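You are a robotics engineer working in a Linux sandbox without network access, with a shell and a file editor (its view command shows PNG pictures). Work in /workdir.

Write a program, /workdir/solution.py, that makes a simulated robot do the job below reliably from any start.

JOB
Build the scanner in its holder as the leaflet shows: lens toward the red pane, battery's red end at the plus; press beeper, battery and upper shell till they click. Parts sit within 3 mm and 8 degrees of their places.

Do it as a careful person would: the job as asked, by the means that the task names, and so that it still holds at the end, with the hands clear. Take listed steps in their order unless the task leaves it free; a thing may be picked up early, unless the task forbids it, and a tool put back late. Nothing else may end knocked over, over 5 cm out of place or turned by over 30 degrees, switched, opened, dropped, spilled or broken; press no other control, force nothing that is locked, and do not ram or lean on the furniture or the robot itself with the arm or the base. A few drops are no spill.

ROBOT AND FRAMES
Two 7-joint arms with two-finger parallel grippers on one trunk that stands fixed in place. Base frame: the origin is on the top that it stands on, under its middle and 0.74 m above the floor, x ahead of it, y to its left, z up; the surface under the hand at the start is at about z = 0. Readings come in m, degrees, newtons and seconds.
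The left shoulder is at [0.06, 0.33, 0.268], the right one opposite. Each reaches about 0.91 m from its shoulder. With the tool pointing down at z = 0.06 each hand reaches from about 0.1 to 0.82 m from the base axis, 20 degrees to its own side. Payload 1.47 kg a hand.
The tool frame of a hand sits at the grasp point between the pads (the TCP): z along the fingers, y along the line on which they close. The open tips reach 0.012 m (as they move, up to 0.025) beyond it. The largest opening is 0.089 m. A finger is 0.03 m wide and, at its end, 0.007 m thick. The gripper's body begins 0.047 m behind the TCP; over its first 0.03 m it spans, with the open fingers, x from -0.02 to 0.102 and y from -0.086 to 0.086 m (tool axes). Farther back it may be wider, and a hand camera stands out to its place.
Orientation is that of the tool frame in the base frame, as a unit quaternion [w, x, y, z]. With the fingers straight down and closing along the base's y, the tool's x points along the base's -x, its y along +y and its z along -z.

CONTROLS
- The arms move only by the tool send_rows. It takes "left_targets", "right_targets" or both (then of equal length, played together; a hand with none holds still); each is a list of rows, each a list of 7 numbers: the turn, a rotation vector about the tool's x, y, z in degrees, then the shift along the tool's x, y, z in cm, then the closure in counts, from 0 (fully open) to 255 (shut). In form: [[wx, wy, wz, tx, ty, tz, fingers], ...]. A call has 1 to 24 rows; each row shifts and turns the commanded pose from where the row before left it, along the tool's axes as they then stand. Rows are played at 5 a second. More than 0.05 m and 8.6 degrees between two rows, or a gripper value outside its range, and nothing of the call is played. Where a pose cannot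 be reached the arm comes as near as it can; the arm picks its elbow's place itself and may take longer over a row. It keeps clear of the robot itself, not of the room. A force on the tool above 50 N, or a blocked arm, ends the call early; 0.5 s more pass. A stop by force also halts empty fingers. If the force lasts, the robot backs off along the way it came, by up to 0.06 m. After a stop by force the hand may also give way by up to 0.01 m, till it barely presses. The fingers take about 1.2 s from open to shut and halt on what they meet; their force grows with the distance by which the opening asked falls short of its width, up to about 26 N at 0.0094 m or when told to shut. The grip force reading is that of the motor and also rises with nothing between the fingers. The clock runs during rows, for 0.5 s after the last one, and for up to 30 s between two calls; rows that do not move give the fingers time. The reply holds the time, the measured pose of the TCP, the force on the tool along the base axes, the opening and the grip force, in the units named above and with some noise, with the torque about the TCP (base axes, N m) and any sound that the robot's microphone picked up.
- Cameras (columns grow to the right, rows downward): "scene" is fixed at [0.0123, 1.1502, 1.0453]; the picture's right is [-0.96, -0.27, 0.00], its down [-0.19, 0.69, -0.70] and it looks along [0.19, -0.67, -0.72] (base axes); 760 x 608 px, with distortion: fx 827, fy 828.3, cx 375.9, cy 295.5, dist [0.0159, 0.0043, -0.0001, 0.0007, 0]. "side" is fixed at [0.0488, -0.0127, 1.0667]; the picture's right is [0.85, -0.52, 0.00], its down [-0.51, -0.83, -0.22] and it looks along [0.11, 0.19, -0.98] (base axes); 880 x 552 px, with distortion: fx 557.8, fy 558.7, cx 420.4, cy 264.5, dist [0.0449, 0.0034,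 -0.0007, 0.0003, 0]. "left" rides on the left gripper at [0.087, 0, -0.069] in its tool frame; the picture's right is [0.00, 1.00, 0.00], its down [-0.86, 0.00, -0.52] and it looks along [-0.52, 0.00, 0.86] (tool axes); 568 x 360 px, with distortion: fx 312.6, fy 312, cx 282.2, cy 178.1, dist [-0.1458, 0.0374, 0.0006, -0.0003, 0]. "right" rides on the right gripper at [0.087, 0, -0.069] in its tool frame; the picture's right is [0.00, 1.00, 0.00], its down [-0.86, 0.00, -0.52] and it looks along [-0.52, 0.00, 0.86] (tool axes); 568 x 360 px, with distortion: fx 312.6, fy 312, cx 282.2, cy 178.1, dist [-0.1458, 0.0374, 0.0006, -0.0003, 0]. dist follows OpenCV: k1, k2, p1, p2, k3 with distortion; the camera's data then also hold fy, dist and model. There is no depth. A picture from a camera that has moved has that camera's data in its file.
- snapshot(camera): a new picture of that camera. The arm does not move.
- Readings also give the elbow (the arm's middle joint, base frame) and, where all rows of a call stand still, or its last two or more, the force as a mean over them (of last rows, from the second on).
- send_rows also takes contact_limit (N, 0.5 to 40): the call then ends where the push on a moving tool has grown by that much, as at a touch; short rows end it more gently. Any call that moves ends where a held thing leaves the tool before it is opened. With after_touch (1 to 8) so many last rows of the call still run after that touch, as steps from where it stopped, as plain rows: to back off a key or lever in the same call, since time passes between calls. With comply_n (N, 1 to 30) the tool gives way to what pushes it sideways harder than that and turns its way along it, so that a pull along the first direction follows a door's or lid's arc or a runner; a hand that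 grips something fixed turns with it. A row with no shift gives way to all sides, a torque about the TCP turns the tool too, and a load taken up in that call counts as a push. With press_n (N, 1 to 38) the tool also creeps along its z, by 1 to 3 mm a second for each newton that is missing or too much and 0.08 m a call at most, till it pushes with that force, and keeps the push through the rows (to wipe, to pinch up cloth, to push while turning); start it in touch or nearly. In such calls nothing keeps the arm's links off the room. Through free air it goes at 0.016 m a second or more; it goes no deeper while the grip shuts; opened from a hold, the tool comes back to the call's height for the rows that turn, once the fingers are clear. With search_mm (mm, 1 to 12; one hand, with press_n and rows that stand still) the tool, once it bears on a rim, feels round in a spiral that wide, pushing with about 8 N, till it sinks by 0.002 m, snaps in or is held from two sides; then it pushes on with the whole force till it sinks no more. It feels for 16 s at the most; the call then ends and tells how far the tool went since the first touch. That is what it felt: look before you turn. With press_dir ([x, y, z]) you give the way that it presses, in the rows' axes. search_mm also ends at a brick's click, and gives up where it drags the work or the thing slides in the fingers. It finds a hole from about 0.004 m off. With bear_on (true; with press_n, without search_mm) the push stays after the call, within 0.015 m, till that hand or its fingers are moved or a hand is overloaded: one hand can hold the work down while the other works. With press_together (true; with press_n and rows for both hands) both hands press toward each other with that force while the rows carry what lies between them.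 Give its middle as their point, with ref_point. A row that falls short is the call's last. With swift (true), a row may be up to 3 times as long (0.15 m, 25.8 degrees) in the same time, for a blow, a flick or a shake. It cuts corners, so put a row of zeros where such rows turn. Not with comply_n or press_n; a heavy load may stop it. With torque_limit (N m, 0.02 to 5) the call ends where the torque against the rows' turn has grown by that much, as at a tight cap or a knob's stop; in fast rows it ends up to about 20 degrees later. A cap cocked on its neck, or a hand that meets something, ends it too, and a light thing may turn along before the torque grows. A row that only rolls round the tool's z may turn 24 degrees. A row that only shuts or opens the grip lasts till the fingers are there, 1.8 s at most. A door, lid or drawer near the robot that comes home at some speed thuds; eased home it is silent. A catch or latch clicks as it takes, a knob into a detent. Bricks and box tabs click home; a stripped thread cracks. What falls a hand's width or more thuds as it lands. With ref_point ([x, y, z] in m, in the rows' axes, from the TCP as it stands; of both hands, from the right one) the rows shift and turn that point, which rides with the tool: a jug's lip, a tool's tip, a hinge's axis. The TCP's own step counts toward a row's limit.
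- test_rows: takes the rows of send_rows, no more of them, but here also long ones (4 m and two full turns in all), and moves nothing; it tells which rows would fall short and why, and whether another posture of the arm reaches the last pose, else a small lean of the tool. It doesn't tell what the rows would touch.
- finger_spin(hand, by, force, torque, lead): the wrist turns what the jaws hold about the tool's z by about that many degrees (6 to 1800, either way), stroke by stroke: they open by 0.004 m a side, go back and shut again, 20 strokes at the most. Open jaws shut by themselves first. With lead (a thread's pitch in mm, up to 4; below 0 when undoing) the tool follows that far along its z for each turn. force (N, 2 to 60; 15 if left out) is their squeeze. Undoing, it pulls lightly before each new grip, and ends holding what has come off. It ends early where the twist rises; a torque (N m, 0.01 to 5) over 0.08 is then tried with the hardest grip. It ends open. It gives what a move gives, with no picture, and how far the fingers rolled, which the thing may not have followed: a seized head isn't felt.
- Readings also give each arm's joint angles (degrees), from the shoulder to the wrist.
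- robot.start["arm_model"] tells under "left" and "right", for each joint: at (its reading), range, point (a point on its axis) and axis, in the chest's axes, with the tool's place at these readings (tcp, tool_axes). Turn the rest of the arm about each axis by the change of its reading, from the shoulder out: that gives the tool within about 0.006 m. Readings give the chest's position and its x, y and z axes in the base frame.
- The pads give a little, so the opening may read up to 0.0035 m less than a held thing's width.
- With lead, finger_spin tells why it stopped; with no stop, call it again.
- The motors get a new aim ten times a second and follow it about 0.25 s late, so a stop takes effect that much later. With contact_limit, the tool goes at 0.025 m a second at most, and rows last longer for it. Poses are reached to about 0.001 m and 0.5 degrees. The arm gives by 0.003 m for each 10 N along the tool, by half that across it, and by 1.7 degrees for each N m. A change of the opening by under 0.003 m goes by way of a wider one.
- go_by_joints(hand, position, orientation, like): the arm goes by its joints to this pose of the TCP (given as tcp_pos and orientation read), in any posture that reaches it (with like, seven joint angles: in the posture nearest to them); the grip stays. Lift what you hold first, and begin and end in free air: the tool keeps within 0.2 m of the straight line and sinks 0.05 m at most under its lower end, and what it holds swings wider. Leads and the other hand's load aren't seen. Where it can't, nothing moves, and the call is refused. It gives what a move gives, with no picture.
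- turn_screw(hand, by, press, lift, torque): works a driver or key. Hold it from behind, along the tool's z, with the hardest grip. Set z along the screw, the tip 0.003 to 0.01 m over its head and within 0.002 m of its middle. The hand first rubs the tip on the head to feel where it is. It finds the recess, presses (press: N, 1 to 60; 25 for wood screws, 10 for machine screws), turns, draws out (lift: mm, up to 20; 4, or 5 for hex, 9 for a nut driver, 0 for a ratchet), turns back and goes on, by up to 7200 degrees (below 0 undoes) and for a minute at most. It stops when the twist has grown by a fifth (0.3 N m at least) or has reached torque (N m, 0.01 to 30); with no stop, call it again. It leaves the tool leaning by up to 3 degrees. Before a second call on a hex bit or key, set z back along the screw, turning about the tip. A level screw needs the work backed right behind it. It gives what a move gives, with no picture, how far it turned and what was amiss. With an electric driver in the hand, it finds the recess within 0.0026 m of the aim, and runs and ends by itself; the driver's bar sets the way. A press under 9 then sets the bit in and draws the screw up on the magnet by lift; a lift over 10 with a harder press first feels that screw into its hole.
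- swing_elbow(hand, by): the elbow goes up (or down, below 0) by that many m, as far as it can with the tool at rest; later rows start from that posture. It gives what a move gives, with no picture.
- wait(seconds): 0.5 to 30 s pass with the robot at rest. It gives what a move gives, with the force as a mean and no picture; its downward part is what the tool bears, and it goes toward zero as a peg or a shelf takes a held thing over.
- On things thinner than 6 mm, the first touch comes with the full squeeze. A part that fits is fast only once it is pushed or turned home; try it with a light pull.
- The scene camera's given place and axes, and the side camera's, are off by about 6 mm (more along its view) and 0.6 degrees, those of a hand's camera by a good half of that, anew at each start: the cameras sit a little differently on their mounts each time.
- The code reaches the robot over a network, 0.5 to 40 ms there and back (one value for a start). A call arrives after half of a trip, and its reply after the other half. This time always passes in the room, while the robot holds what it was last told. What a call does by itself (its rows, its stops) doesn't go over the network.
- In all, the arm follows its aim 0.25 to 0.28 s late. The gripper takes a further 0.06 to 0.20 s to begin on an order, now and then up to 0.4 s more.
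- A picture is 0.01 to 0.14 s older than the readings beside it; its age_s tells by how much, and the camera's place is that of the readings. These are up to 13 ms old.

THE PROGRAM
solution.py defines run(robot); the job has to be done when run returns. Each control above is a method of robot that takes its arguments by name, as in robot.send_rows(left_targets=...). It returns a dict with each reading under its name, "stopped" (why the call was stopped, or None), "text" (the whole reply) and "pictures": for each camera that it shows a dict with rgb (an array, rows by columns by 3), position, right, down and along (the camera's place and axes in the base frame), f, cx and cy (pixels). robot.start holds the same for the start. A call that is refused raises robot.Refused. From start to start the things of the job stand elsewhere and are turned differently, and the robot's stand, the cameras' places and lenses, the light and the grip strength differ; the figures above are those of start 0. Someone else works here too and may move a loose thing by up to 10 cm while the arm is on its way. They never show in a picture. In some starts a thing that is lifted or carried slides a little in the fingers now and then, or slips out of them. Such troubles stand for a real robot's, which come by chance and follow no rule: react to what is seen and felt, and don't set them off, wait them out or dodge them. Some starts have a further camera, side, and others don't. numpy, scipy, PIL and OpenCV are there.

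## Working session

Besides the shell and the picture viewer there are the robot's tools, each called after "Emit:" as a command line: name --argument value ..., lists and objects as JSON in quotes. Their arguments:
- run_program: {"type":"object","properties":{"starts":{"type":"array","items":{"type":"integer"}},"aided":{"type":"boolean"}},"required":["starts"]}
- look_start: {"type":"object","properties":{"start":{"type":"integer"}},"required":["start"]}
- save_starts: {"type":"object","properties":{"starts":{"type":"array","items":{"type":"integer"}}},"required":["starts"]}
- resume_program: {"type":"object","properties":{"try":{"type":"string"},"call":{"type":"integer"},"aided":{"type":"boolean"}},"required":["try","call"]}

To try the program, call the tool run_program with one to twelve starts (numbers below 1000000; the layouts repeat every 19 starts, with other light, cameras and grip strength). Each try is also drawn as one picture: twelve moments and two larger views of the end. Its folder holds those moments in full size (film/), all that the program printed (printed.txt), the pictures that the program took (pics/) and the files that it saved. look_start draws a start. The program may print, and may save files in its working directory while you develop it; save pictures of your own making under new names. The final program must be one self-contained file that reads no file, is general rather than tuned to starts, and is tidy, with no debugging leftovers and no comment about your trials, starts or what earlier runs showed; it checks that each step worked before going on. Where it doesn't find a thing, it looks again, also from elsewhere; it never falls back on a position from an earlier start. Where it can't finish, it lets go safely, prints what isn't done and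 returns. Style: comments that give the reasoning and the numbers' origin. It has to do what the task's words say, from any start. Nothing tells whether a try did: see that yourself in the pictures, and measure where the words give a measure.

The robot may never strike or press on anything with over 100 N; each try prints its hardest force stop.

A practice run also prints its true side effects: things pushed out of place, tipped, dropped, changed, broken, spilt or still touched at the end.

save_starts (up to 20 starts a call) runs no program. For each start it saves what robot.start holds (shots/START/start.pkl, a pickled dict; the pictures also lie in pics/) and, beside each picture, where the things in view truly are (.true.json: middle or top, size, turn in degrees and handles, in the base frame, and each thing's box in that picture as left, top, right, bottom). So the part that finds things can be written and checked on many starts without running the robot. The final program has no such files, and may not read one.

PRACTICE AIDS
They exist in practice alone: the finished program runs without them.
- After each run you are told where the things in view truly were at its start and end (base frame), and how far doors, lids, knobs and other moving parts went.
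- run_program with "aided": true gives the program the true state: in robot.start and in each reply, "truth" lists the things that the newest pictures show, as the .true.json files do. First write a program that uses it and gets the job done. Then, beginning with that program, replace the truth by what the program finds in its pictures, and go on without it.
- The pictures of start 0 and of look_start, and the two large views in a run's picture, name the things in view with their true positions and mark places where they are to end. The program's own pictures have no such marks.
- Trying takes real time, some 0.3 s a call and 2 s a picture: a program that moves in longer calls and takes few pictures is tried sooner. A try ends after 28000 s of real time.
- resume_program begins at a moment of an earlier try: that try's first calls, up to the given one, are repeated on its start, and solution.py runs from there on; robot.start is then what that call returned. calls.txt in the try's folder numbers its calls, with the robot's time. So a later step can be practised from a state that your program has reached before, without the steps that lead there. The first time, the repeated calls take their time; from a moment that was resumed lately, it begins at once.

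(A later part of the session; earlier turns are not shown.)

```bash
cd /workdir/src; cat s4b_fallen.py s5_kin.py s7_plan.py
```

```text
CHANCE = 0.3  # the share of edges that fit in a wrong pose
QUARTER_TURNS = Rotation.create_group("O").as_matrix()  # the 24 turns of a cube


class Volume:
    """How much some views say, for each cell of a box of space, that a lost part is there (0 to 1).

    The views must know what is plain in them. Only a spot that has the part's colours in all views
    that show it gets near 1; the inside of the table and of known things gets 0.
    """

    def __init__(self, table, part, views, low, high, pitch):
        self.low, self.pitch = np.array(low), pitch
        points = np.stack(np.meshgrid(*map(np.arange, low, high, [pitch] * 3), indexing="ij"), -1)
        cells, points = points.shape[:3], np.float32(points).reshape(len(points), -1, 3)
        relief = Relief(table.others(part), margin=0)
        total, count = np.log(UNSEEN), 1
        for view in views:
            seen = view.shows(points)
            ray = (view.pose.t - points) / (view.pose.t - points)[..., 2:]
            for rise in (4, 8, 12, 17, 23):
                seen &= relief.gap(points + ray * rise * MM) > 0
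            like = np.max(list(view.likeness(part.colours, points).values()), 0)
            total, count = total + seen * np.log(like + 0.05), count + seen
        self.values = np.float32(np.exp(total / count) * (relief.gap(points) > -1.5 * MM)).reshape(cells)

    def blurred(self, by):
        return ndimage.gaussian_filter(self.values, by / self.pitch, mode="constant")

    def peaks(self, breadth):
        """The spots, clearest first, at which a thing so broad stands out."""
        peak = self.blurred(0.25 * breadth) - self.blurred(0.7 * breadth)
        found = (peak >= ndimage.maximum_filter(peak, int(2 * breadth / self.pitch))) & (peak > 0.03)
        note("      peaks", np.sort(peak[found])[::-1][:6])
        return self.low + self.pitch * np.argwhere(found)[np.argsort(-peak[found])]

    def climb(self, part, R, t, random):
        """Jiggle many poses (R, middle t) of the part, keeping each change that brings more of its
        edges into the filled cells. Returns them with their scores."""
        size = np.linalg.norm(part.size)
        chosen = random.permutation(len(part.points))[:120]
        edges = (part.points - 0.6 * self.pitch * (part.n1 + part.n2) - part.middle)[chosen]
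        for blur, turn, shift in ((0.06, 14, 0.08), (0.03, 6, 0.04), (0.015, 3, 0.015)):
            values, score = self.blurred(blur * size), np.zeros(len(R))
            for step in range(50):
                reach = random.random((2, len(R), 1)) * (step > 0)
                R2 = Rotation.from_rotvec(random.normal(size=t.shape) * turn * reach[0], degrees=True).as_matrix() @ R
                t2 = t + random.normal(size=t.shape) * shift * size * reach[1]
                cells = np.round((R2 @ edges.T + (t2 - self.low)[..., None]) / self.pitch).astype(int)
                new = values.take(np.ravel_multi_index(cells.swapaxes(0, 1), values.shape, "clip")).mean(1)
                better = new > score
                R[better], t[better], score[better] = R2[better], t2[better], new[better]
        return R, t, score


def leads(table, part, views):
    """Spots anywhere on the table at which a lost part may lie."""
    breadth = np.sqrt(np.sort(part.size)[:2].prod())
    pitch = max(3.5 * MM, breadth / 6)
    return Volume(table, part, views, (*TABLE[::2], -pitch), (*TABLE[1::2], 0.065), pitch).peaks(max(breadth, 0.012))


def locate(table, part, views, spot, random):
    """(merit, pose) of a part that lies anyhow near a spot, from views of several sides."""
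    size, others = np.linalg.norm(part.size), table.others(part, spot)
    reach = 0.7 * size + 0.01
    volume = Volume(table, part, views, np.maximum(spot - reach, (-1, -1, -0.006)),
                    np.minimum(spot + reach, (1, 1, 0.085)), max(size / 45, 0.8 * MM))
    R = np.array([spin(UP, yaw) @ rest.R for stage in RESTS for rest in stage for yaw in range(0, 360, 15)])
    R = np.vstack([R, Rotation.random(150, random).as_matrix()])
    R, t, score = volume.climb(part, R, np.tile(spot, (len(R), 1)), random)
    # Outlines do not tell a boxy part's faces apart, so the best few are tried with all faces swapped.
    best = np.argsort(-score)[:12:4]
    more = (R[best, None] @ QUARTER_TURNS).reshape(-1, 3, 3), t[best].repeat(len(QUARTER_TURNS), 0)
    R, t, score = map(np.concatenate, zip((R, t, score), volume.climb(part, *more, random)))
    guesses = []
    for i in np.argsort(-score)[:np.sum(score > 0.85 * score.max())]:
        pose = part.unrolled(Pose(R[i], t[i] - R[i] @ part.middle))
        if len(guesses) < 36 and not any(part.is_near(pose, guess, 0.15 * size, 20) for guess in guesses):
            guesses.append(pose)

    def shown(pose):
        return sum(len(part.visible(pose, view, others)) for view in views)

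    def rate(pose, loose):
        """Of two poses that fit equally well, the one that accounts for more edges is right."""
        pose, share = refine(part, pose, views, loose, (5, 3, 2, 1.5), others)
        share = CHANCE + (share - CHANCE) * shown(pose) / usual
        looks = [Finder.rate(part, pose, view) + 0.5 * view.marks(part, pose, others) for view in views]
        return share + np.mean(looks), pose

    usual = max(np.median([shown(pose) for pose in guesses]), len(part.points) / 2)
    fits = sorted((rate(pose, (3, 3, 3, 8, 8, 8)) for pose in guesses), key=lambda fit: -fit[0])
    for fit in fits[:4]:
        note(f"      fit {len(guesses)} {score.max():.2f} {fit[0]:.2f} {sp(fit[1])}")
    merit, pose = fits[0][0], part.unrolled(fits[0][1])
    # What lies flat on something flat is known more exactly from that than from the pictures.
    middle = pose(part.middle)
    rest = max((rest for stage in RESTS for rest in stage), key=lambda rest: rest.R[2] @ pose.R[2])
    flat = Pose.flat(0, 0, 0, (pose * rest.inv()).yaw) * rest
    flat = standing(part, flat.shifted(middle - flat(part.middle)), table.floor(middle))
    if part.is_near(pose, flat, 3 * MM, 10):
        rating, flat = rate(flat, FLAT)
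        note(f"      flat {rating:.2f} {sp(flat)}")
        if rating > merit - 0.2:
            return merit, flat
    return merit, pose


# -------------------------------------------------------------------------------------------------
# The arms

class Kinematics:
    """Forward and inverse kinematics of one arm, from the robot's own arm model."""

    def __init__(self, model, chest, chest_axes):
        frame = np.array(chest_axes, float).T
        self.at = np.array(model["at"], float)
        self.low, self.high = np.array(model["range"], float).T
        self.points = np.array(model["point"], float) @ frame.T + chest
        self.axes = unit(np.array(model["axis"], float) @ frame.T)
        self.tcp = frame @ np.array(model["tcp"], float) + chest
        self.tool = Rotation.from_matrix(frame @ np.array(model["tool_axes"], float).T).as_matrix()
        self.shoulder = self.points[0]

    def links(self, q):
        """The motion (R, t) of each link away from the model's posture, for a stack of postures."""
        turns = spin(self.axes, np.asarray(q, float) - self.at)
        R, t, out = np.eye(3), np.zeros(3), []
        for j in range(7):
            turn = turns[..., j, :, :]
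            t = t + apply(R, self.points[j] - apply(turn, self.points[j]))
            R = R @ turn
            out.append((R, t))
        return out

    def forward(self, q):
        R, t = self.links(q)[6]
        return apply(R, self.tcp) + t, R @ self.tool

    def inverse(self, p, R, step=5.0):
        """Postures within the joint ranges that reach a pose, one family member per step of joint 7.

        With joint 7 given, the wrist's middle is known. Its distance from the shoulder gives the
        elbow's angle, and the elbow's swing follows from axes 5 and 6 being square to each other.
        """
        a, S, E, W0 = self.axes, self.shoulder, self.points[3], self.points[4]
        q7 = np.arange(self.low[6], self.high[6] + 1e-6, step)
        back = spin(a[6], self.at[6] - q7)
        G = R @ self.tool.T @ back
        W = p + apply(R @ self.tool.T, apply(back, W0 - self.points[6]) + self.points[6] - self.tcp)
        upper, fore = S - E, W0 - E
        lu, lf = np.linalg.norm(upper), np.linalg.norm(fore)
        cosine = (lu ** 2 + lf ** 2 - dot(W - S, W - S)) / (2 * lu * lf)
        now = angle_about(a[3], upper, fore)
        d4 = np.sign(now) * np.degrees(np.arccos(np.clip(cosine, -1, 1))) - now
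        R4 = spin(a[3], d4)
        u, v = unit(apply(R4, fore) - upper), unit(W - S)
        n = unit(np.cross(u, v))
        R0 = spin(n, angle_about(n, u, v))
        f, a6 = apply(R0 @ R4, a[4]), apply(G, a[5])
        C = dot(f, v) * dot(a6, v)
        A, B = dot(f, a6) - C, dot(np.cross(v, f), a6)
        ratio = -C / np.maximum(np.hypot(A, B), 1e-9)
        valid = (abs(cosine) < 1) & (abs(ratio) < 1)
        found = []
        for swing in (1, -1):
            R3 = spin(v, np.degrees(np.arctan2(B, A) + swing * np.arccos(np.clip(ratio, -1, 1)))) @ R0
            rest = np.swapaxes(R3 @ R4, 1, 2) @ G
            d5 = angle_about(a[4], a[5], apply(rest, a[5]))
            d6 = angle_about(a[5], a[4], apply(spin(a[4], -d5) @ rest, a[4]))
            a3 = apply(R3, a[2])
            for sign in (1, -1):
                d2 = sign * np.degrees(np.arccos(np.clip(dot(a[0], a3), -1, 1))) - self.at[1]
                R2 = spin(a[1], d2)
                d1 = angle_about(a[0], apply(R2, a[2]), a3)
                d3 = angle_about(a[2], a[1], apply(np.swapaxes(spin(a[0], d1) @ R2, 1, 2) @ R3, a[1]))
                q = self.at + np.stack([d1, d2, d3, d4, d5, d6, q7 - self.at[6]], 1)
                middle = (self.low + self.high) / 2
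                q = middle + wrap(q - middle)
                found.append(q[valid & np.all((q >= self.low) & (q <= self.high), 1)])
        return np.vstack(found)


# -------------------------------------------------------------------------------------------------
# Choosing how to take a part

class Grip:
    """A way to hold a part: the tool's pose in the part's frame, the width between the pads, and
    the way up in which it can be set down."""

    def __init__(self, part, tool, width, rest=Pose()):
        self.part, self.tool, self.width, self.rest = part, tool, width, rest
        self.seen = None  # the held part's pose in the tool frame as the camera sees it, while that is known


# One arm's way to a part: its pose, how much wider than it the fingers open, the posture above it.
Reach = namedtuple("Reach", "cost arm grip pose spare q")
SPARES = (16 * MM, 10 * MM, 5 * MM)
# With the fingertips on the table, the box opposite the camera touches it a little past the largest
# lean and the camera past the smallest. The two differ by 90 degrees, just enough to stand a part up.
LEANS = (0, 15, -15, 30, -25, 42, -35, 55)
TIP_GAP = 1.0 * MM  # that the fingertips keep from what lies under them, unless the part is too flat


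def seating_grips(part, lean):
    """The grips with which a part goes into its seat. Leaning fingers go less deep, to keep their
    lower corner off the shell's rim."""
    back = Pose(t=(0, 0, -tip_reach(part.width)))
    return [Grip(part, part.grip * hand_pose(UP * abs(angle) * 0.2 * MM, heading, angle) * back, part.width)
            for heading in (0, 180) for angle in {lean, -lean}]


def tipped(rest, axes):
    """The way up nearest to a rest in which a hand with these axes, in the part's frame, can let go."""
    x, _, z = (rest.R @ axes)[2]
    lean = np.degrees(np.arctan2(x, -z))
    return rest * Pose(spin(axes[:, 1], np.clip(lean, min(LEANS), max(LEANS)) - lean))


class Planner:
    """Plans how one part gets from where it lies to its goal."""

    def __init__(self, cell, part, goal):
        self.arms, self.table, self.part, self.goal = cell.arms, cell.table, part, goal
        self.relief = Relief(self.table.others(part), margin=1)
        # Near an arm's own column the elbow cannot fold far enough unless the hand leans a little.
        self.seats = [seat._replace(cost=seat.cost + lean / 8) for lean in (0, 12) for grip in seating_grips(part, lean)
                      for arm in self.arms if goal for seat in self.reach(arm, grip, goal, 4 * MM)]

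    @staticmethod
    def reach(arm, grip, pose, spare):
        hand = pose * grip.tool
        cost, q = arm.plan([above(hand)] + [backed_off(hand, h) for h in (*BENDS[::-1], 0)], grip.width + spare)
        return [] if q is None else [Reach(cost, arm, grip, pose, spare, q)]

    def is_free(self, hand, widths):
        """Whether the hand gets to this pose, with these openings, without touching other things."""
        return all(hand_gap(self.relief, backed_off(hand, height), width) > -0.3 * MM
                   for height in ((0, 0.018, BENDS[1]) if hand.tilt < 175 else (0,)) for width in widths)

    def picks(self, arms, grip, pose):
        """The ways to come down on the part with this grip, with the fingers clear of its neighbours."""
        for spare in SPARES:
            if self.is_free(pose * grip.tool, (grip.width, grip.width + spare)):
                return [pick for arm in arms for pick in self.reach(arm, grip, pose, spare)]
        return []

    def direct(self, pose):
        """The best (pick, seat) with one arm and one grip, or None."""
        ways = [(pick, seat) for seat in self.seats if pose.tilt < 0.5 for twin in self.part.twins(pose)
                for pick in self.picks([seat.arm], seat.grip, twin)]
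        # Changing arms costs time, and a narrow opening leaves less room for error.
        return min(ways, default=None,
                   key=lambda way: way[0].cost + way[1].cost + 0.3 * way[0].arm.is_parked() - 100 * way[0].spare)

    def pinches(self, pose, axes, rest):
        """(merit, grip) of the best grips with these tool axes: a central one, and one set off to
        each side. The merit is the length of the part's edges on a pad, in mm, less some penalties."""
        part, release = self.part, tipped(rest, axes)
        # A part rights itself from half the angle at which it would tip over.
        tipping = np.degrees(np.arctan2(*(part.size @ abs(np.c_[np.cross(rest.R[2], axes[:, 1]), rest.R[2]]))))
        if release.gap(rest)[1] > tipping / 2:
            return []
        stride = len(part.points) // 400 + 1
        points, centre = part.points[::stride] @ axes, part.grip.t @ axes
        spots = grid(centre[0] + np.arange(-30, 31, 1.2) * MM, points[:, 2].min() + np.arange(1, 30, 0.6) * MM)
        x, z = spots.reshape(-1, 2, 1).transpose(1, 0, 2)
        # The hand may be a millimetre or so off: the pads may then meet more, or hold less.
        spanned = (abs(points[:, 0] - x) < 17 * MM) & (points[:, 2] < z + 1.5 * MM)
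        held = (abs(points[:, 0] - x) < 14.5 * MM) & (points[:, 2] < z - MM)
        low, high = (side * np.where(spanned, side * points[:, 1], 1).min(1, keepdims=True) for side in (1, -1))
        touch = 1.2 * stride * np.minimum((held & (points[:, 1] < low + 0.6 * MM)).sum(1),
                                          (held & (points[:, 1] > high - 0.6 * MM)).sum(1))
        x, z, low, high, touch = (a[(touch > 3) & (high - low < 0.06)[:, 0]] for a in (x, z, low, high, touch))

        def pads(spare):
            px, py, pz = box_points(np.array([(-15.5, 0, -16), (15.5, 7.5 + spare / 2 / MM, 0)]) * MM, (11, 4, 3)).T
            return np.hstack([np.dstack([x + px, y, z + pz]) for y in (high + py, low - py)]) @ axes.T

        # Where the fingers meet the table first, the part has to fall the rest of the way.
        fall = np.maximum(-standing(part, release)(pads(0))[..., 2].min(1), 0) / MM
        gaps = np.array([self.relief.gap(pose(pads(spare))).min(1) for spare in SPARES])
        merit = np.where(gaps > -0.2 * MM, np.minimum(gaps / TIP_GAP, 1) + 500 * np.c_[[*SPARES]], -np.inf).max(0)
        merit += np.where(fall < 6, np.minimum(touch, 25) - fall * 15 / tipping - release.gap(rest)[1] / 5, -np.inf)
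        found = []
        for aside in (0, 9 * MM, -9 * MM) if np.isfinite(merit).any() else ():
            i = np.argmax(merit - (1500 if aside else 200) * abs(x[:, 0] - centre[0] - aside))
            width = high[i, 0] - low[i, 0]
            tcp = axes @ (x[i, 0], low[i, 0] + width / 2, z[i, 0] - tip_reach(width))
            if all(np.linalg.norm(tcp - grip.tool.t) > 4 * MM for _, grip in found):
                found.append((merit[i] - 400 * abs(aside), Grip(part, Pose(axes, tcp), width, rest)))
        return found

    def handles(self, pose, stage):
        """The picks, best first, after which the part can be set down in a rest of that stage."""
        found = []
        for y in np.vstack([pose.R.T, -pose.R.T]):
            if abs(y[2]) > 0.65:
                continue
            z = unit(y * y[2] - UP)
            for lean in LEANS:
                axes = pose.R.T @ np.c_[np.cross(y, z), y, z] @ spin([0, 1, 0], lean)
                for merit, grip in (way for rest in RESTS[stage] if abs(rest.R[2] @ axes[:, 1]) < 0.1
                                    for way in self.pinches(pose, axes, rest)):
                    found += [(pick.cost + abs(lean) / 25 - merit / 5, pick) for pick in self.picks(self.arms, grip, pose)]
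        return [pick for _, pick in sorted(found, key=lambda way: way[0])]

    def free_spots(self, near):
        """Spots on the mat with room round them for the part and the fingers, nearest first."""
        spots = box_points([(0.2, -0.36, 0), (0.47, 0.57, 0)], (10, 32, 1))
        radius = np.linalg.norm(self.part.corners[:, :2], axis=1).max()
        room = np.minimum(self.relief.room(spots), self.table.distance(spots) - 0.05) - radius
        spots, room = spots[room > 0.02], room[room > 0.02]
        cost = np.linalg.norm(spots - near, axis=1) + 3 * np.maximum(0.05 - room, 0)
        chosen = []
        for spot in spots[np.argsort(cost)]:
            if all(np.linalg.norm(spot - other) > 0.055 for other in chosen):
                chosen.append(spot)
        return chosen[:8]

    def puts(self, arm, grip, near):
        """Ways to set the gripped part down on free spots. Their poses are those in which it comes to
        rest, and their grips tell where the hand is against those when it lets go."""
        part, spare = self.part, SPARES[0]
        hand = standing(part, tipped(grip.rest, grip.tool.R)) * grip.tool
        hand = hand.raised(max(-lowest_tip(hand, grip.width), 0))
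        rest = standing(part, grip.rest)
        grip = Grip(part, rest.inv() * hand, grip.width)
        for spot in self.free_spots(near):
            poses = [Pose.flat(*spot, yaw) * rest for yaw in range(0, 360, 30)]
            found = [put for pose in poses if self.is_free(pose * grip.tool, [grip.width + spare])
                     for put in self.reach(arm, grip, pose, spare)]
            yield from sorted(found, key=lambda put: put.cost)[:6]

    def relay(self, pose):
        """A (pick, put) that leaves the part as near to upright as can be, and handy for the next
        step. None if there is none."""
        for stage in range(len(RESTS)):
            for pick in self.handles(pose, stage)[:12]:
                for put in self.puts(pick.arm, pick.grip, (pose.t + 2 * self.goal.t) / 3):
                    if put.cost < 3 and self.is_handy(put.pose, stage):
                        return pick, put
        return None

    def is_handy(self, pose, stage):
        """Whether the part can be seated from there, or be brought a stage on, with reach to spare."""
        picks = self.handles(pose, stage - 1) if stage else self.direct(pose) or ()
        return any(pick.cost < 1 + stage / 2 for pick in picks[:1])
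```

```bash
cd /workdir/src; cat s6_arm.py devhooks.py; cat ../lg.py
```

```text
FINGERS_DOWN = np.diag([-1.0, 1.0, -1.0])
# The gripper, measured: its opening (mm) at each closure, and how far the tips then reach beyond
# the TCP, from touching the table.
COUNTS = (250, 225, 210, 190, 170, 150, 100, 0)
OPENINGS = (1.7, 10.4, 15.9, 22.7, 29.8, 36.8, 54.0, 88.8)
TIP_REACH = (24.7, 25.0, 25.2, 25.3, 25.1, 24.6, 22.5, 12.5)
OPEN, SHUT = 0.0888, 255
TRAVEL_HEIGHT = 0.125  # of the TCP: a held part then clears the finished scanner by 4 cm
BENDS = (0.008, 0.033)  # the heights at which the way out from a grip bends
# Balls that wrap the gripper: x, y, z in the tool frame and radius. The last three stand for the
# camera, its bracket and the box opposite it.
HAND_BALLS = np.array([(0, 0, -0.20, 0.042), (0, 0, -0.155, 0.042), (0, 0.02, -0.11, 0.04),
                       (0, -0.02, -0.11, 0.04), (0, 0.03, -0.07, 0.026), (0, -0.03, -0.07, 0.026),
                       (0.09, 0, -0.078, 0.024), (0.058, 0, -0.11, 0.02), (-0.052, 0, -0.11, 0.028)])
# The same for the robot's own stand at the base origin: foot, bracket and the pole that leans back.
STAND_BALLS = np.array([(0, 0, 0.02, 0.045), (0, 0, 0.06, 0.04)]
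                       + [(x, 0, 0.095, 0.028) for x in (0.035, 0, -0.04, -0.07)]
                       + [(-0.01 - 0.2 * (z - 0.1), 0, z, 0.018) for z in np.arange(0.13, 0.9, 0.03)])
STILL = np.zeros(6)


class Dropped(Failed):
    """The held part has left the fingers."""


def tip_reach(width):
    return float(np.interp(width / MM, OPENINGS, TIP_REACH)) * MM


def hand_pose(position, heading, lean=0.0):
    """Fingers down with the camera's side toward heading; lean swings the camera up and over."""
    return Pose(spin(UP, heading - 180) @ spin([0, 1, 0], lean) @ FINGERS_DOWN, position)


def backed_off(hand, height):
    """The hand so much higher on its way out: up along the pads' faces out of a slot, then a little
    back along the fingers, which keeps a leaning hand off what it leans away from, then straight up."""
    y = hand.R[:, 1]
    slant = -y[:2] * y[2] / (1 - y[2] ** 2) * min(height, BENDS[0])
    return hand.shifted(np.r_[slant - hand.R[:2, 2] * (np.clip(height, *BENDS) - BENDS[0]), height])


def above(hand):
    return backed_off(hand, TRAVEL_HEIGHT - hand.t[2])


def finger_boxes(width):
    """(low, high) corners, in the tool frame, of boxes that wrap both fingers: pad, rib and linkage."""
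    tip = tip_reach(width) / MM
    spans = [(15.5, 0, 7.5, 0, 45), (15, 0, 14, 15, 50), (20, 2, 24, 32, 70), (20, 10, 50, 47, 70)]
    return [(np.array([(-x, y0, tip - z1), (x, y1, tip - z0)]) * MM + (0, width / 2, 0)) * (1, side, 1)
            for x, y0, y1, z0, z1 in spans for side in (1, -1)]


def box_points(box, counts):
    return np.stack(np.meshgrid(*map(np.linspace, *box, counts)), -1).reshape(-1, 3)


def lowest_tip(hand, width):
    return min(hand(box_points(box, (2, 2, 2)))[:, 2].min() for box in finger_boxes(width)[:2])


def hand_gap(relief, pose, width):
    """How far fingers and gripper stay above the things on the table."""
    fingers = np.vstack([box_points(box, (17, 6, 8)) for box in finger_boxes(width)])
    bottoms = [pose(ball[:3]) + ball[3] * np.c_[circle(0, 0, 0.6, 8), np.full(8, -1.0)] for ball in HAND_BALLS]
    return relief.gap(np.vstack([pose(fingers), *bottoms])).min()


class Arm:
    """One arm. rest is its posture while the other works; load is the part in its fingers."""

    def __init__(self, cell, name):
        start = cell.reading
        self.cell, self.name, self.mount = cell, name, Mount()
        self.kin = kin = Kinematics(start["arm_model"][name], np.array(start["chest position"]), start["chest axes"])
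        self.side = np.sign(kin.shoulder[1])
        self.closure, self.rest, self.load = 0, self.q, None
        self.barred = []  # poses that looked good but were out of reach or gave no hold
        self.hand_in_camera = View(start["pictures"][name], self.mount).given.inv() * self.pose
        S, E, W, a = kin.shoulder, kin.points[3], kin.points[4], kin.axes
        upper, fore = unit(kin.points[2] - S), a[4] * np.sign(a[4] @ (E - W))
        # (link, middle, radius) of the balls that wrap the arm, sized from the pictures:
        # 0-5 column and shoulder, 6-10 upper arm and elbow, 11-14 forearm, 15-17 wrist.
        self.balls = [(0, S - UP * d, 0.05) for d in (0.06, 0.11, 0.16, 0.207)]
        self.balls += [(0, S + a[1] * d, 0.055) for d in (-0.045, 0.045)]
        self.balls += [(1, S + upper * d, 0.05) for d in (0.08, 0.15, 0.22)]
        self.balls += [(2, E + a[3] * d, 0.055) for d in (-0.04, 0.04)]
        self.balls += [(4, W + fore * d, 0.05) for d in (0.28, 0.21, 0.14, 0.07)]
        self.balls += [(5, W + a[5] * d, 0.045) for d in (-0.025, 0.025)]
        self.balls += [(6, kin.tcp - kin.tool[:, 2] * 0.25, 0.045)]

    def read(self, what):
        return self.cell.reading[f"{self.name}_{what}"]

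    @property
    def q(self):
        return np.array(self.read("joint angles"), float)

    @property
    def pose(self):
        w, x, y, z = self.read("orientation")
        return Pose(Rotation.from_quat([x, y, z, w]).as_matrix(), self.read("tcp_pos"))

    @property
    def width(self):
        return self.read("width")

    @property
    def other(self):
        return next(arm for arm in self.cell.arms if arm is not self)

    # Planning

    def body(self, q, width=OPEN):
        """Middles and radii of the balls round arm (0-17), hand (18-26) and fingers (27-32)."""
        links = self.kin.links(q)
        arm = [apply(links[k][0], c) + links[k][1] for k, c, _ in self.balls]
        fingers = [(0, s * (width / 2 + out), z, r) for s in (1, -1)
                   for out, z, r in ((0.017, -0.04, 0.024), (0, -0.005, 0.018), (0, 0.017, 0.018))]
        hand = np.vstack([HAND_BALLS, fingers])
        R, t = links[6]
        tool = [apply(R, self.kin.tool @ c + self.kin.tcp) + t for c in hand[:, :3]]
        return np.stack(arm + tool, -2), np.r_[[r for _, _, r in self.balls], hand[:, 3]]

    def clearance(self, q, width):
        """The least gap to the room, the stand, the resting other arm and itself, for each posture."""
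        c, r = self.body(q, width)
        other, other_radii = self.other.body(self.other.rest)

        def gap(own, middles, radii):
            return np.linalg.norm(c[:, own, None] - middles, axis=-1) - r[own, None] - radii

        # The robot refuses to come nearer to itself than 38 mm (other arm) and 24 mm (own column) by
        # these balls, as test_rows shows; to the camera and the fingers it allows a little less.
        moving, wrist, hand = slice(6, None), slice(15, None), slice(18, None)
        spared = np.r_[np.zeros(24), np.full(3, 0.018), np.full(6, 0.008)]
        gaps = [gap(moving, other, other_radii + 0.038) + spared[moving, None],
                gap(moving, STAND_BALLS[:, :3], STAND_BALLS[:, 3]),
                gap(wrist, c[:, None, :8], r[:8] + 0.024) + spared[wrist, None],
                gap(hand, c[:, None, 11:13], r[11:13]),
                c[:, 6:18, 2] - r[6:18] - 0.03,
                c[:, 18:27, 2] - r[18:27] - 0.004,
                self.cell.table.distance(c[:, moving]) - r[moving]]
        return np.min([g.reshape(len(c), -1).min(1) for g in gaps], 0)

    def strain(self, q):
        """How poor a posture is for straight moves: near a joint's end, or near a singular one."""
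        spare = np.minimum(q - self.kin.low, self.kin.high - q)
        cost = (np.clip(1 - spare / (30, 30, 30, 14, 20, 20, 30), 0, 1) ** 2).sum(1) * 6
        cost += 6 * np.clip(1 - abs(q[:, 5]) / 28, 0, 1) ** 2 + 3 * np.clip(1 - q[:, 3] / 45, 0, 1) ** 2
        return cost + (q[:, 2] / 70) ** 2  # a swung elbow is kept for places that need it

    def postures(self, pose, width):
        """The clear postures for a pose and their costs."""
        q = self.kin.inverse(pose.t, pose.R)
        q = q[(abs(q[:, 2]) < 120) & (q[:, 5] > 10)]
        if not len(q):
            return q, np.zeros(0)
        room = self.clearance(q, width)
        cost = self.strain(q) + 2 * np.clip(1 - room / 0.03, 0, 1) ** 2
        return q[room > 0.004], cost[room > 0.004]

    def plan(self, poses, width=OPEN):
        """The cost and the first posture of the best way through poses that follow each other closely."""
        q, cost = self.postures(poses[-1], width)
        for pose in poses[-2::-1]:
            if len(q):
                before, own = self.postures(pose, width)
                jump = abs(before[:, None] - q).max(2)
                q, cost = before, own + np.where(jump < 50, cost + (jump / 50) ** 2, np.inf).min(1)
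        barred = any(np.less(poses[-1].gap(pose), (0.005, 8)).all() for pose in self.barred)
        if barred or not np.isfinite(cost).any():
            return np.inf, None
        return cost.min() / len(poses), q[cost.argmin()]

    def viewpoints(self, spot, count, height, lean):
        """Poses at that height from which the camera looks at a spot, from up to so many sides."""
        camera, found = self.hand_in_camera.inv(), []
        for side in bearing(spot - self.kin.shoulder) + (np.arange(count) - (count - 1) / 2) * 360 / count:
            for more, turn in itertools.product((0, 15, 30), (0, 15, -15, 30, -30)):
                hand = hand_pose((0, 0, height), side + turn, lean + more)
                eye, axis = hand(camera.t), hand.R @ camera.R[:, 2]
                hand = hand.shifted(spot - eye - axis * (spot[2] - eye[2]) / axis[2])
                if self.plan([hand])[0] < 5:
                    found.append(hand)
                    break
        # Going round from the nearer end saves the wrist a whole turn.
        return min(found, found[::-1], key=lambda poses: len(poses) and poses[0].gap(self.pose)[1])

    def is_clear(self, a, b):
        """Whether the straight way between two postures keeps off everything."""
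        q = np.linspace(a, b, int(abs(b - a).max() / 4) + 3)
        room, height = self.clearance(q, self.width), self.kin.forward(q)[0][:, 2]
        # Ends that are tight themselves may be left and reached as tightly.
        inward = np.minimum(np.linalg.norm(q - a, axis=1), np.linalg.norm(q - b, axis=1))
        need = np.minimum(min(room[0], room[-1]) - 0.003 + inward * 0.0005, 0.02)
        return bool(np.all(room >= need) and height.min() >= min(height[0], height[-1], TRAVEL_HEIGHT) - 0.012)

    def route(self, goal):
        """Postures that lead to the goal: straight if that is clear, else by random detours."""
        start = self.q
        if self.is_clear(start, goal):
            return [goal]
        spread = np.maximum(abs(goal - start) * 0.3, (25, 20, 15, 25, 20, 25, 30))
        vias = (start + goal) / 2 + self.cell.random.normal(size=(400, 7)) * spread
        vias = vias[np.all((vias > self.kin.low + 5) & (vias < self.kin.high - 5), 1)]
        vias = vias[(self.clearance(vias, self.width) > 0.03) & (self.kin.forward(vias)[0][:, 2] > TRAVEL_HEIGHT)]
        vias = sorted(vias, key=lambda v: np.linalg.norm(v - start) + np.linalg.norm(v - goal))
        outward, inward = [], []
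        for via in vias[:150]:
            out, back = self.is_clear(start, via), self.is_clear(via, goal)
            if out and back:
                return [via, goal]
            outward += [via] * out
            inward += [via] * back
        for a in outward[:12]:
            for b in inward[:12]:
                if self.is_clear(a, b):
                    return [a, b, goal]
        raise Failed(f"the {self.name} arm finds no clear way")

    # Moving

    def call(self, control, **arguments):
        """Send a control; returns why it stopped early, if it did."""
        stopped = self.cell.call(control, **arguments)["stopped"] or ""
        if self.load and "left the tool" in stopped:
            self.cell.call("wait", seconds=1.5)  # the fingers close if they really are empty
        if self.load and self.width < 2.5 * MM:
            part, self.load = self.load.part, None
            self.cell.table.lose(part, self.pose(UP * 0.025))
            raise Dropped(f"the {part.name} slipped out of the fingers")
        return stopped

    def go_by_joints(self, q, pose=None):
        """One joint move, split where the tool would swing wide, so the robot takes it as planned."""
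        way = self.kin.forward(np.linspace(self.q, q, 9))[0]
        if np.linalg.norm(way - np.linspace(way[0], way[-1], 9), axis=1).max() > 0.15:
            self.go_by_joints((self.q + q) / 2)
            return self.go_by_joints(q, pose)
        pose = pose or Pose(*self.kin.forward(q)[::-1])
        x, y, z, w = Rotation.from_matrix(pose.R).as_quat()
        try:
            self.call("go_by_joints", hand=self.name, position=pose.t.tolist(), orientation=[w, x, y, z],
                      like=q.tolist())
        except self.cell.robot.Refused as refusal:
            note("      REFUSED", self.q, q, str(refusal)[:150])
            # Rows can trace the same way; only the elbow is then left to the robot.
            for p, R in zip(*self.kin.forward(np.linspace(self.q, q, int(abs(q - self.q).max() / 25) + 2)[1:-1])):
                self.move(Pose(R, p), step=0.04, settle=0)
            self.move(pose, step=0.04)
        if self.pose.gap(pose)[0] > 0.01:
            raise Failed(f"the {self.name} arm was stopped on its way")

    def travel(self, pose, q=None):
        """Go to a pose in free air, with the other arm out of the way."""
        if q is None:
            q = self.plan([pose], self.width)[1]
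        if q is None:
            raise Failed(f"the {self.name} arm cannot get there")
        self.other.park()
        self.rise()
        for via in self.route(q)[:-1]:
            self.go_by_joints(via)
        self.go_by_joints(q, pose)

    def park(self):
        if not self.is_parked():
            self.rise()
            for via in self.route(self.rest):
                self.go_by_joints(via)
            self.rest = self.q

    def is_parked(self):
        return abs(self.q - self.rest).max() < 10

    def rise(self, height=TRAVEL_HEIGHT):
        climb = height - self.pose.t[2]
        if climb > 0.01:
            bends = [backed_off(self.pose, h) for h in BENDS if h < climb]
            # At the end of the arm's range, a good half of the height will do.
            self.move(backed_off(self.pose, climb), by=bends, settle=0, short_by=0.4 * height)

    def targets(self, rows):
        return {self.name + "_targets": [[*map(float, row), self.closure] for row in rows]}

    def send(self, rows, **options):
        return self.call("send_rows", **self.targets(rows), **options)

    def check_way(self, target):
        """Ask the robot about the way down to a target, since its own limits are known only roughly."""
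        rows = self.rows_through([backed_off(target, h) for h in BENDS[::-1]] + [target], 0.012)
        answer = self.cell.robot.test_rows(**self.targets(rows))["text"]
        if "fall short" in answer:
            self.barred.append(target)
            note("      BARRED", answer)
            raise Failed(f"the {self.name} arm cannot reach down there")

    def rows_to(self, start, target, step, most=23):
        """Equal rows along the straight way between two poses."""
        distance, angle = start.gap(target)
        count = int(np.clip(np.ceil(max(distance / step, angle / 7)), 1, most))
        turn = Rotation.from_matrix(start.R.T @ target.R).as_rotvec() / count
        shift = start.R.T @ (target.t - start.t) / count
        return [np.r_[np.degrees(turn), 100 * Rotation.from_rotvec(-k * turn).apply(shift)] for k in range(count)]

    def rows_through(self, poses, step):
        return [row for a, b in zip([self.pose, *poses], poses) for row in self.rows_to(a, b, step, 18)]

    def move(self, target, step=0.025, settle=1, by=(), short_by=0.01):
        """A straight move in free air, or one by way of some near poses; settle adds still rows so
        that the arm has arrived on return."""
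        for _ in range(3):
            stopped = self.send(self.rows_through([*by, target], step) + [STILL] * settle)
            # A move away from something that was pressed first takes the strain off the arm, and it
            # can count as losing that thing, which ends the call.
            if self.pose.gap(target)[0] < 4 * MM or (stopped and "left the tool" not in stopped):
                break
            by = ()
        if self.pose.gap(target)[0] > short_by:
            raise Failed(f"the {self.name} arm was stopped on its way")

    def align(self, target):
        """Move, then correct once: the joints' friction leaves up to 1 mm after each move."""
        self.move(target)
        if self.pose.gap(target)[0] > 0.6 * MM:
            self.move(Pose(target.R, (self.pose.t + target.t) / 2))

    def feel(self, target, limit, step=0.0015):
        """Move gently toward a target; tells whether something stopped the hand by that force."""
        return "force" in self.send(self.rows_to(self.pose, target, step), contact_limit=limit)

    def push(self, force):
        """Push straight down till that force is met. The arm gives by 0.3 mm a newton on the way."""
        return self.feel(self.pose.raised(-(4 + 0.35 * force) * MM), force, step=0.001 if force > 14 else 0.0015)

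    def set_fingers(self, closure):
        self.closure = int(round(closure))
        self.send([STILL] * 2)

    def open_to(self, width):
        self.load = None
        self.set_fingers(np.interp(width / MM, OPENINGS, COUNTS))

    def look(self):
        """A picture from the hand's camera, with the robot itself masked out."""
        view = View(self.cell.call("snapshot", camera=self.name)["pictures"][self.name], self.mount)
        view.hand, view.posture = view.given * self.hand_in_camera, self.q
        for box in finger_boxes(self.width):
            view.cover(view.hand(box_points(box, (2, 2, 2))))
        balls = [STAND_BALLS] + [np.c_[arm.body(arm.q)][:18 if arm is self else None] for arm in self.cell.arms]
        for *middle, radius in np.vstack(balls):
            view.cover_ball(middle, radius + 0.004)
        return view

    def look_from(self, pose, q=None):
        """Go there and take a picture, with the empty fingers wide open and so out of the way."""
        self.travel(pose, q)
        if self.closure:
            self.set_fingers(0)
        return self.look()


class Cell:
    """The robot with its newest readings, and its table."""

    def __init__(self, robot):
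        self.robot, self.reading = robot, dict(robot.start)
        self.part, self.clicked = None, set()  # the part being worked on, and those heard to click
        self.random = np.random.default_rng(0)
        self.table = Table()
        self.arms = [Arm(self, "left"), Arm(self, "right")]
        # The flanges that hold stand and arms to the table, and the plugs behind the arms.
        fixed = [Prism(circle(0, 0, 50), 0, 15)]
        for x, y, _ in (arm.kin.shoulder / MM for arm in self.arms):
            fixed += [Prism(circle(x, y, 64), 0, 15), block(x - 115, x, y - 30, y + 30, 0, 65, None)]
        self.table.places[Shape(fixed, spacing=50)] = Pose()

    def call(self, control, **arguments):
        reply = getattr(self.robot, control)(**arguments)
        self.reading.update(reply)
        if re.search("heard.*(snap|click)", reply["text"]):
            self.clicked.add(self.part)
        return reply


# ---- development hooks ----
import pickle, time, os
np.set_printoptions(suppress=True, precision=2, linewidth=200)
TRUTH, N, CUR = {}, [0, 0], ["start"]
NAMES = {LOWER: 'lower scanner shell', ENGINE: 'scan engine', PANE: 'red scanner pane', LENS: 'green lamp lens', BOARD: 'green circuit board', BEEPER: 'black beeper', SWITCH: 'white trigger switch', TRIGGER: 'orange trigger', BATTERY: 'blue battery', CONTACT: 'charging contact plate', UPPER: 'upper scanner shell', RACK: 'small parts rack', FULL_RACK: 'small parts rack'}
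KEYS = dict({p.name: p for p in PARTS}, holder=HOLDER, rack=RACK, leaflet=LEAFLET)
LOG = [None]
def note(*a):
    if LOG[0]: print(*a, file=LOG[0], flush=True)
    else: print(*a)
def sp(p): return "none" if p is None else f"{p.t*1000} yaw {p.yaw:.1f} tilt {p.tilt:.1f}"
def sm(m): return f"mount {m.fix.t*1000} {Rotation.from_matrix(m.fix.R).as_rotvec(degrees=True)}"
def middle_of(shape): return (shape.corners.min(0) + shape.corners.max(0)) / 2
def versus(shape, pose):
    t = TRUTH.get(NAMES.get(shape))
    if t is None or pose is None: return ""
    per = getattr(shape, 'period', 360)
    return f"<err {(pose(middle_of(shape)) - t['centre'])*1000} yaw {(pose.yaw - t['yaw'] + per/2) % per - per/2:.1f} tilt {t['tilt']}>"
def true_slip(arm):
    t = TRUTH.get(NAMES[arm.load.part])
    if t is None: return ""
    return f"{(arm.pose.inv()(t['centre']) - arm.load.tool.inv()(middle_of(arm.load.part)))*1000} tilt {t['tilt']}"
def install():
    LOG[0] = open('log.txt', 'w'); _print = __import__('builtins').print
    def both(*a, **k):
        if 'file' not in k: _print(*a, file=LOG[0], flush=True)
        _print(*a, **k)
    globals()['print'] = both
    _call, _look, _build_in = Cell.call, Arm.look, Job.build_in
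    def call(self, control, **k):
        r = _call(self, control, **k); N[0] += 1
        for t in r.get('truth', []) or []: TRUTH[t['name']] = t
        ex = [l for l in r['text'].split('\n') if not l.startswith(('left', 'right', 'clock', 'chest')) and control in ('send_rows', 'wait') and 'stopped in' not in l] + [l for l in r['text'].split('\n') if 'heard' in l and control == 'go_by_joints']
        if (r['stopped'] and 'as much as was asked' not in r['stopped']) or ex: note('      call', N[0], control, (r['stopped'] or '')[:110], ex)
        return r
    def look(self):
        v = _look(self); N[1] += 1
        pickle.dump(dict(pictures={self.name: self.cell.reading['pictures'][self.name]}, reading={k: x for k, x in self.cell.reading.items() if k not in ('pictures', 'truth', 'arm_model')}, truth=dict(TRUTH), fix=(self.mount.fix.R, self.mount.fix.t), free=np.packbits(v.free), places=places_of(self.cell), load=self.load and (self.load.part.name, self.load.tool.R, self.load.tool.t), caller=__import__('sys')._getframe(1).f_code.co_name), open(f'{CUR[0].replace(" ", "")}_{N[1]:03d}.pkl', 'wb'))
        note(f"      pic {N[1]} call {N[0]}")
        return v
    def build_in(self, part):
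        CUR[0] = part.name; note('=====', part.name, 'call', N[0], 'clock', self.cell.reading['clock'], 'cpu', round(time.process_time()))
        pickle.dump(dict(places=places_of(self.cell), fix=[(a.mount.fix.R, a.mount.fix.t) for a in self.arms], rest=[a.rest for a in self.arms], closure=[a.closure for a in self.arms], truth=TRUTH, first=FIRST[0], hv=(self.holder_views[0].name, [{k: x for k, x in v.__dict__.items() if k in ('rgb', 'focal', 'centre', 'dist', 'free', 'posture')} | dict(given=(v.given.R, v.given.t), hand=(v.hand.R, v.hand.t)) for v in self.holder_views[1]]), done=[p.name for p in self.done], N=N), open(f'state{N[0]}.pk', 'wb'))
        return _build_in(self, part)
    Cell.call, Arm.look, Job.build_in = call, look, build_in
def places_of(cell): return {n: (cell.table.places[s].R, cell.table.places[s].t) for n, s in KEYS.items() if s in cell.table.places}
FIRST, RESUME, STOP, _run = [None], None, None, run
def restore(robot, path):
    S = pickle.load(open(path, 'rb')); FIRST[0] = robot.start = S['first']; job = Job(robot); N[:] = S['N']; TRUTH.update(S['truth'])
    job.cell.call('wait', seconds=0.5); job.places.update({KEYS[n]: Pose(*p) for n, p in S['places'].items()}); job.done |= {KEYS[n] for n in S['done']}; job.clicked |= job.done
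    for a, f, r, c in zip(job.arms, S['fix'], S['rest'], S['closure']): a.mount.fix = Pose(*f); a.rest = r; a.closure = c
    if 'hv' in S:
        arm = next(a for a in job.arms if a.name == S['hv'][0]); views = []
        for d in S['hv'][1]:
            v = View(job.cell.reading['pictures'][arm.name] if arm.name in job.cell.reading['pictures'] else S['first']['pictures'][arm.name], arm.mount); v.__dict__.update(d); v.given, v.hand = Pose(*d['given']), Pose(*d['hand']); v.image = cv2.GaussianBlur(v.rgb.astype(np.float32), (0, 0), 0.6); views.append(v)
        job.holder_views = arm, views
    return job
def run(robot):
    install()
    if RESUME:
        job = restore(robot, RESUME)
        for _ in range(20):
            if job.missing and PARTS.index(job.missing[0]) < (STOP or 11): job.build_in(job.missing[0])
        return job.withdraw()
    FIRST[0] = {k: v for k, v in robot.start.items() if k != 'pictures'}; FIRST[0]['pictures'] = {k: robot.start['pictures'][k] for k in ('left', 'right')}
    for t in robot.start.get('truth', []): TRUTH[t['name']] = t
    _run(robot)
    print('END clock', 'cpu', round(time.process_time()))
import sys,glob,re
# compact digest of a run's log: lg.py 025 [025_start31 ...]
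for a in sys.argv[1:]:
  for d in sorted(glob.glob(f'/workdir/runs/{a}*')):
    try: L=open(d+'/log.txt').read().split('\n')
    except OSError: continue
    print('##',d.split('/')[-1]);cur='';out=[];n=0
    def flush():
        if out or n>1: print(f'  {cur}: probes {n}',' | '.join(out))
    for l in L:
        l=re.sub(' +',' ',l).strip()
        if l.startswith('====='): flush();cur=l[6:].split(' clock')[0];out=[];n=0
        elif l.startswith('probe'): n+=1
        elif l.startswith('hold '):
            m=re.match(r'hold (\S+) slide (\S+).* true \[(.*)\] tilt (\S+)',l)
            if m:
                t=[float(x) for x in m[3].split()]
                if abs(float(m[2]))>1.5 or float(m[1])<.6 or max(map(abs,t))>2.2 or (float(m[4])>2 and 'battery' not in cur): out.append(l.replace('width','w'))
            else:
                m=re.match(r'hold (\S+) slide (\S+)',l)
                if abs(float(m[2]))>1.5 or float(m[1])<.6: out.append(l)
        elif l.startswith('both') and '<err' in l:
            t=[float(x) for x in re.search(r'\[(.*)\]',l)[1].split()]
            if max(map(abs,t[:2]))>2: out.append(l)
        elif l.startswith('confirm'):
            if float(l.split()[1])<.55: out.append(l[:70])
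        elif l.startswith('stock'):
            m=re.search(r' (\d\.\d\d) ',l)
            e=re.search(r'err \[(.*)\]',l)
            if float(m[1])<.95 or (e and max(abs(float(x)) for x in e[1].split()[:2])>8): out.append(l[:120])
        elif l.startswith('relay'): out.append('relay')
        elif l.startswith('call'):
            if 'heard: snap' not in l and 'left the tool' not in l or 'thud' in l: out.append(l[:150])
            elif 'left the tool' in l: out.append(l.split()[1]+' left')
        elif 'AMISS' in l: out.append(l[:140])
        elif l.startswith(('Trying','Stopped','Not','search','moved','BARRED','REFUSED','The sc','look','refit','fallen')): out.append(l[:130] if not l.startswith('REFUSED') else 'REFUSED')
    flush()
```

Emit:
run_program --starts '[38,39]' --aided true

```text
start 38: the program ran to its end; ended at 552 s after 343 calls; force stops 1, the hardest at 53 N; side effects: none; picture: runs/033_start38/film.png
truly, at the start (base frame, m): lower scanner shell middle [0.179, 0.474, 0.011], turned -6.0 degrees; red scanner pane middle [0.254, 0.106, 0.02], turned -85.0 degrees; green lamp lens middle [0.299, 0.11, 0.02], turned -85.0 degrees; charging contact plate middle [0.344, 0.114, 0.02], turned -85.0 degrees; scan engine middle [0.403, -0.186, 0.011], turned -64.0 degrees; green circuit board middle [0.33, -0.046, 0.009], turned 67.0 degrees; white trigger switch middle [0.188, -0.071, 0.011], turned -83.0 degrees; orange trigger middle [0.409, -0.081, 0.011], turned 68.0 degrees; black beeper middle [0.513, -0.032, 0.008], turned -32.0 degrees; blue battery middle [0.304, 0.057, 0.017], turned -85.0 degrees; upper scanner shell middle [0.437, 0.561, 0.009], turned -122.0 degrees; leaflet middle [0.559, 0.218, 0.133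], turned -85.0 degrees; small parts rack middle [0.301, 0.085, 0.008], turned -85.0 degrees
truly, at the end (base frame, m): lower scanner shell middle [0.305, 0.25, 0.023], turned -90.0 degrees; red scanner pane middle [0.37, 0.293, 0.029], turned -16.0 degrees; green lamp lens middle [0.373, 0.232, 0.029], turned 74.0 degrees; charging contact plate middle [0.344, 0.114, 0.02], turned -85.0 degrees; scan engine middle [0.365, 0.274, 0.028], turned -105.0 degrees; green circuit board middle [0.354, 0.234, 0.03], turned -105.0 degrees; white trigger switch middle [0.188, -0.071, 0.011], turned -83.0 degrees; orange trigger middle [0.409, -0.081, 0.011], turned 68.0 degrees; black beeper middle [0.513, -0.032, 0.008], turned -32.0 degrees; blue battery middle [0.304, 0.057, 0.017], turned -85.0 degrees; upper scanner shell middle [0.437, 0.561, 0.009], turned -122.0 degrees
Trying again: the fingers did not get a proper hold of the beeper.
Trying again: the left arm was stopped on its way.
Trying again: the left arm was stopped on its way.
Trying again: the right arm was stopped on its way.
Trying again: the right arm was stopped on its way.
Trying again: the right arm was stopped on its way.
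Trying again: the right arm was stopped on its way.
Trying again: the right arm was stopped on its way.
Stopped: the right arm was stopped on its way.
Trying again: the right arm was stopped on its way.
Not fitted: beeper, trigger switch, trigger, battery, contact plate, upper shell.
END clock cpu 124

start 39: the program ran to its end; ended at 901 s after 525 calls; force stops 0; side effects: none; picture: runs/033_start39/film.png
truly, at the start (base frame, m): lower scanner shell middle [0.195, 0.182, 0.011], turned -99.0 degrees; red scanner pane middle [0.228, -0.128, 0.02], turned -106.0 degrees; green lamp lens middle [0.272, -0.14, 0.02], turned -106.0 degrees; charging contact plate middle [0.315, -0.153, 0.02], turned -106.0 degrees; scan engine middle [0.153, -0.252, 0.011], turned 157.0 degrees; green circuit board middle [0.327, -0.055, 0.009], turned 161.0 degrees; white trigger switch middle [0.335, -0.279, 0.011], turned 9.0 degrees; orange trigger middle [0.226, -0.285, 0.011], turned -145.0 degrees; black beeper middle [0.175, 0.047, 0.008], turned 37.0 degrees; blue battery middle [0.257, -0.192, 0.017], turned -106.0 degrees; upper scanner shell middle [0.292, 0.48, 0.009], turned -151.0 degrees; leaflet middle [0.563, 0.023, 0.133], turned -77.0 degrees; small parts rack middle [0.265, -0.164, 0.008], turned -106.0 degrees
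truly, at the end (base frame, m): lower scanner shell middle [0.306, 0.05, 0.023], turned -90.0 degrees; red scanner pane middle [0.372, 0.093, 0.029], turned -15.0 degrees; green lamp lens middle [0.374, 0.032, 0.029], turned 74.0 degrees; charging contact plate middle [0.223, 0.03, 0.029], turned 90.0 degrees; scan engine middle [0.367, 0.074, 0.028], turned -105.0 degrees; green circuit board middle [0.356, 0.033, 0.03], turned -105.0 degrees; white trigger switch middle [0.319, 0.03, 0.028], turned -90.0 degrees; orange trigger middle [0.318, 0.05, 0.028], turned -90.0 degrees; black beeper middle [0.352, 0.025, 0.03], turned -62.0 degrees; blue battery middle [0.269, 0.03, 0.029], turned -91.0 degrees; upper scanner shell middle [0.306, 0.05, 0.038], turned -90.0 degrees; small parts rack middle [0.265, -0.164, 0.008], turned -106.0 degrees
Trying again: the upper shell did not click.
The scanner is built.
END clock cpu 160
```

```bash
cd /workdir; python3 lg.py 033 | cut -c1-1500; grep -n "===== beeper" runs/033_start38/log.txt
```

```text
## 033_start38
  red pane call 103: probes 0 hold 0.87 slide 2.8 w 30.1 true [ 0.09 -0.34 2.69] tilt 1
  lamp lens call 131: probes 1 call 149 send_rows stopped in row 2 (left hand): it sank and bears again, or is held from two sides; the commanded pose is now th ['the left tool went
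  beeper call 189: probes 0 Trying again: the fingers did not get a proper hold of the beeper. | Trying again: the left arm was stopped on its way. | Trying again: the left arm was stopped on its way. | search beeper at [440. 157.5 3.5] views 4 0.37 [464.4 147.94 15.93] yaw -30.7 tilt 164.6 <err [-50.44 181.03 0.17] yaw 1.3 tilt 0> | search beeper at [429.5 98. 3.5] views 4 0.03 [430.28 110.4 5.45] yaw 103.3 tilt 90.0 <err [-80.87 134.57 -2.55] yaw -14.7 tilt 0> | search beeper at [370. 164.5 59.5] views 4 0.24 [352.78 152.11 79.75] yaw -53.3 tilt 123.4 <err [-164.23 189.5 67.31] yaw 8.7 tilt | Trying again: the right arm was stopped on its way. | Trying again: the right arm was stopped on its way. | Trying again: the right arm was stopped on its way. | Trying again: the right arm was stopped on its way. | Trying again: the right arm was stopped on its way. | Stopped: the right arm was stopped on its way. | call 331 go_by_joints stopped (right hand): the force on the tool passed its limit at 53 N (the readings are from after the stop); t [] | Trying again: the right arm was stopped on its way. | Not fitted: beeper, trigger switch, trigger, battery, contact plate, upper shell.
## 033_start39
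  scan engine call 79: probes 0 relay | moved
  beeper call 205: probes 0 hold 0.71 slide 1.6 w 10.9 true [0.47 0.13 0.77] tilt 0
  trigger switch call 234: probes 0 hold 0.68 slide -1.8 w 9.0 true [-1.38 0.43 0.04] tilt 1
  upper shell call 354: probes 5 call 371 send_rows ['the left tool went since the first touch: [-0.0049, 0.0075, -0.0046]'] | call 373 send_rows ['the left tool went since the first touch: [-0.001, -0.0022, -0.0004]'] | call 375 send_rows ['the left tool went since the first touch: [0.001, -0.0007, -0.0003]'] | call 380 send_rows ['the left tool went since the first touch: [0.0021, 0.0012, 0.0]'] | call 381 send_rows stopped in row 2 (left hand): it sank and bears again, or is held from two sides; the commanded pose is now th ['the left tool went | Trying again: the upper shell did not click. | search upper shell at [336.57 23.37 42.17] views 4 1.10 [305.52 49.08 29.81] yaw -89.8 tilt 0.4 <err [-0.4 -0.78 -0.64] yaw 0.2 ti | search upper shell at [245.2 30.4 49.2] views 4 1.08 [305.75 48.96 29.45] yaw -90.2 tilt 0.3 <err [-0.16 -0.86 -1. ] yaw -0.2 tilt | search upper shell at [ -35.94 -377.26 21.09] views 2 0.39 [ 65.45 -305.36 73.38] yaw -150.9 tilt 151.9 <err [-244.76 -355.46 26.9 | search upper shell at [210.05 719.19 49.2 ] views 4 0.44 [291.26 833.61 60.38] yaw 60.4 tilt 36.4 <err [-14.91 788.56 28.35] yaw 1 | search upper shell at [238.17 86.62 28.11] views 4 0.76 [306.93 51.92 31.85] yaw -90.3 tilt 2.5 <err [1.36 2.14 1.39] yaw -0.3 til | search upper shell at [-35.94 388.85 56.23] views 4 0.34 [ 84.01 293.9 58.93] yaw -174.4 tilt 122.0 <err [-229.29 243. 15.58] yaw  | The scanner is built.
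139:===== beeper call 189 clock 285.7 cpu 41
```

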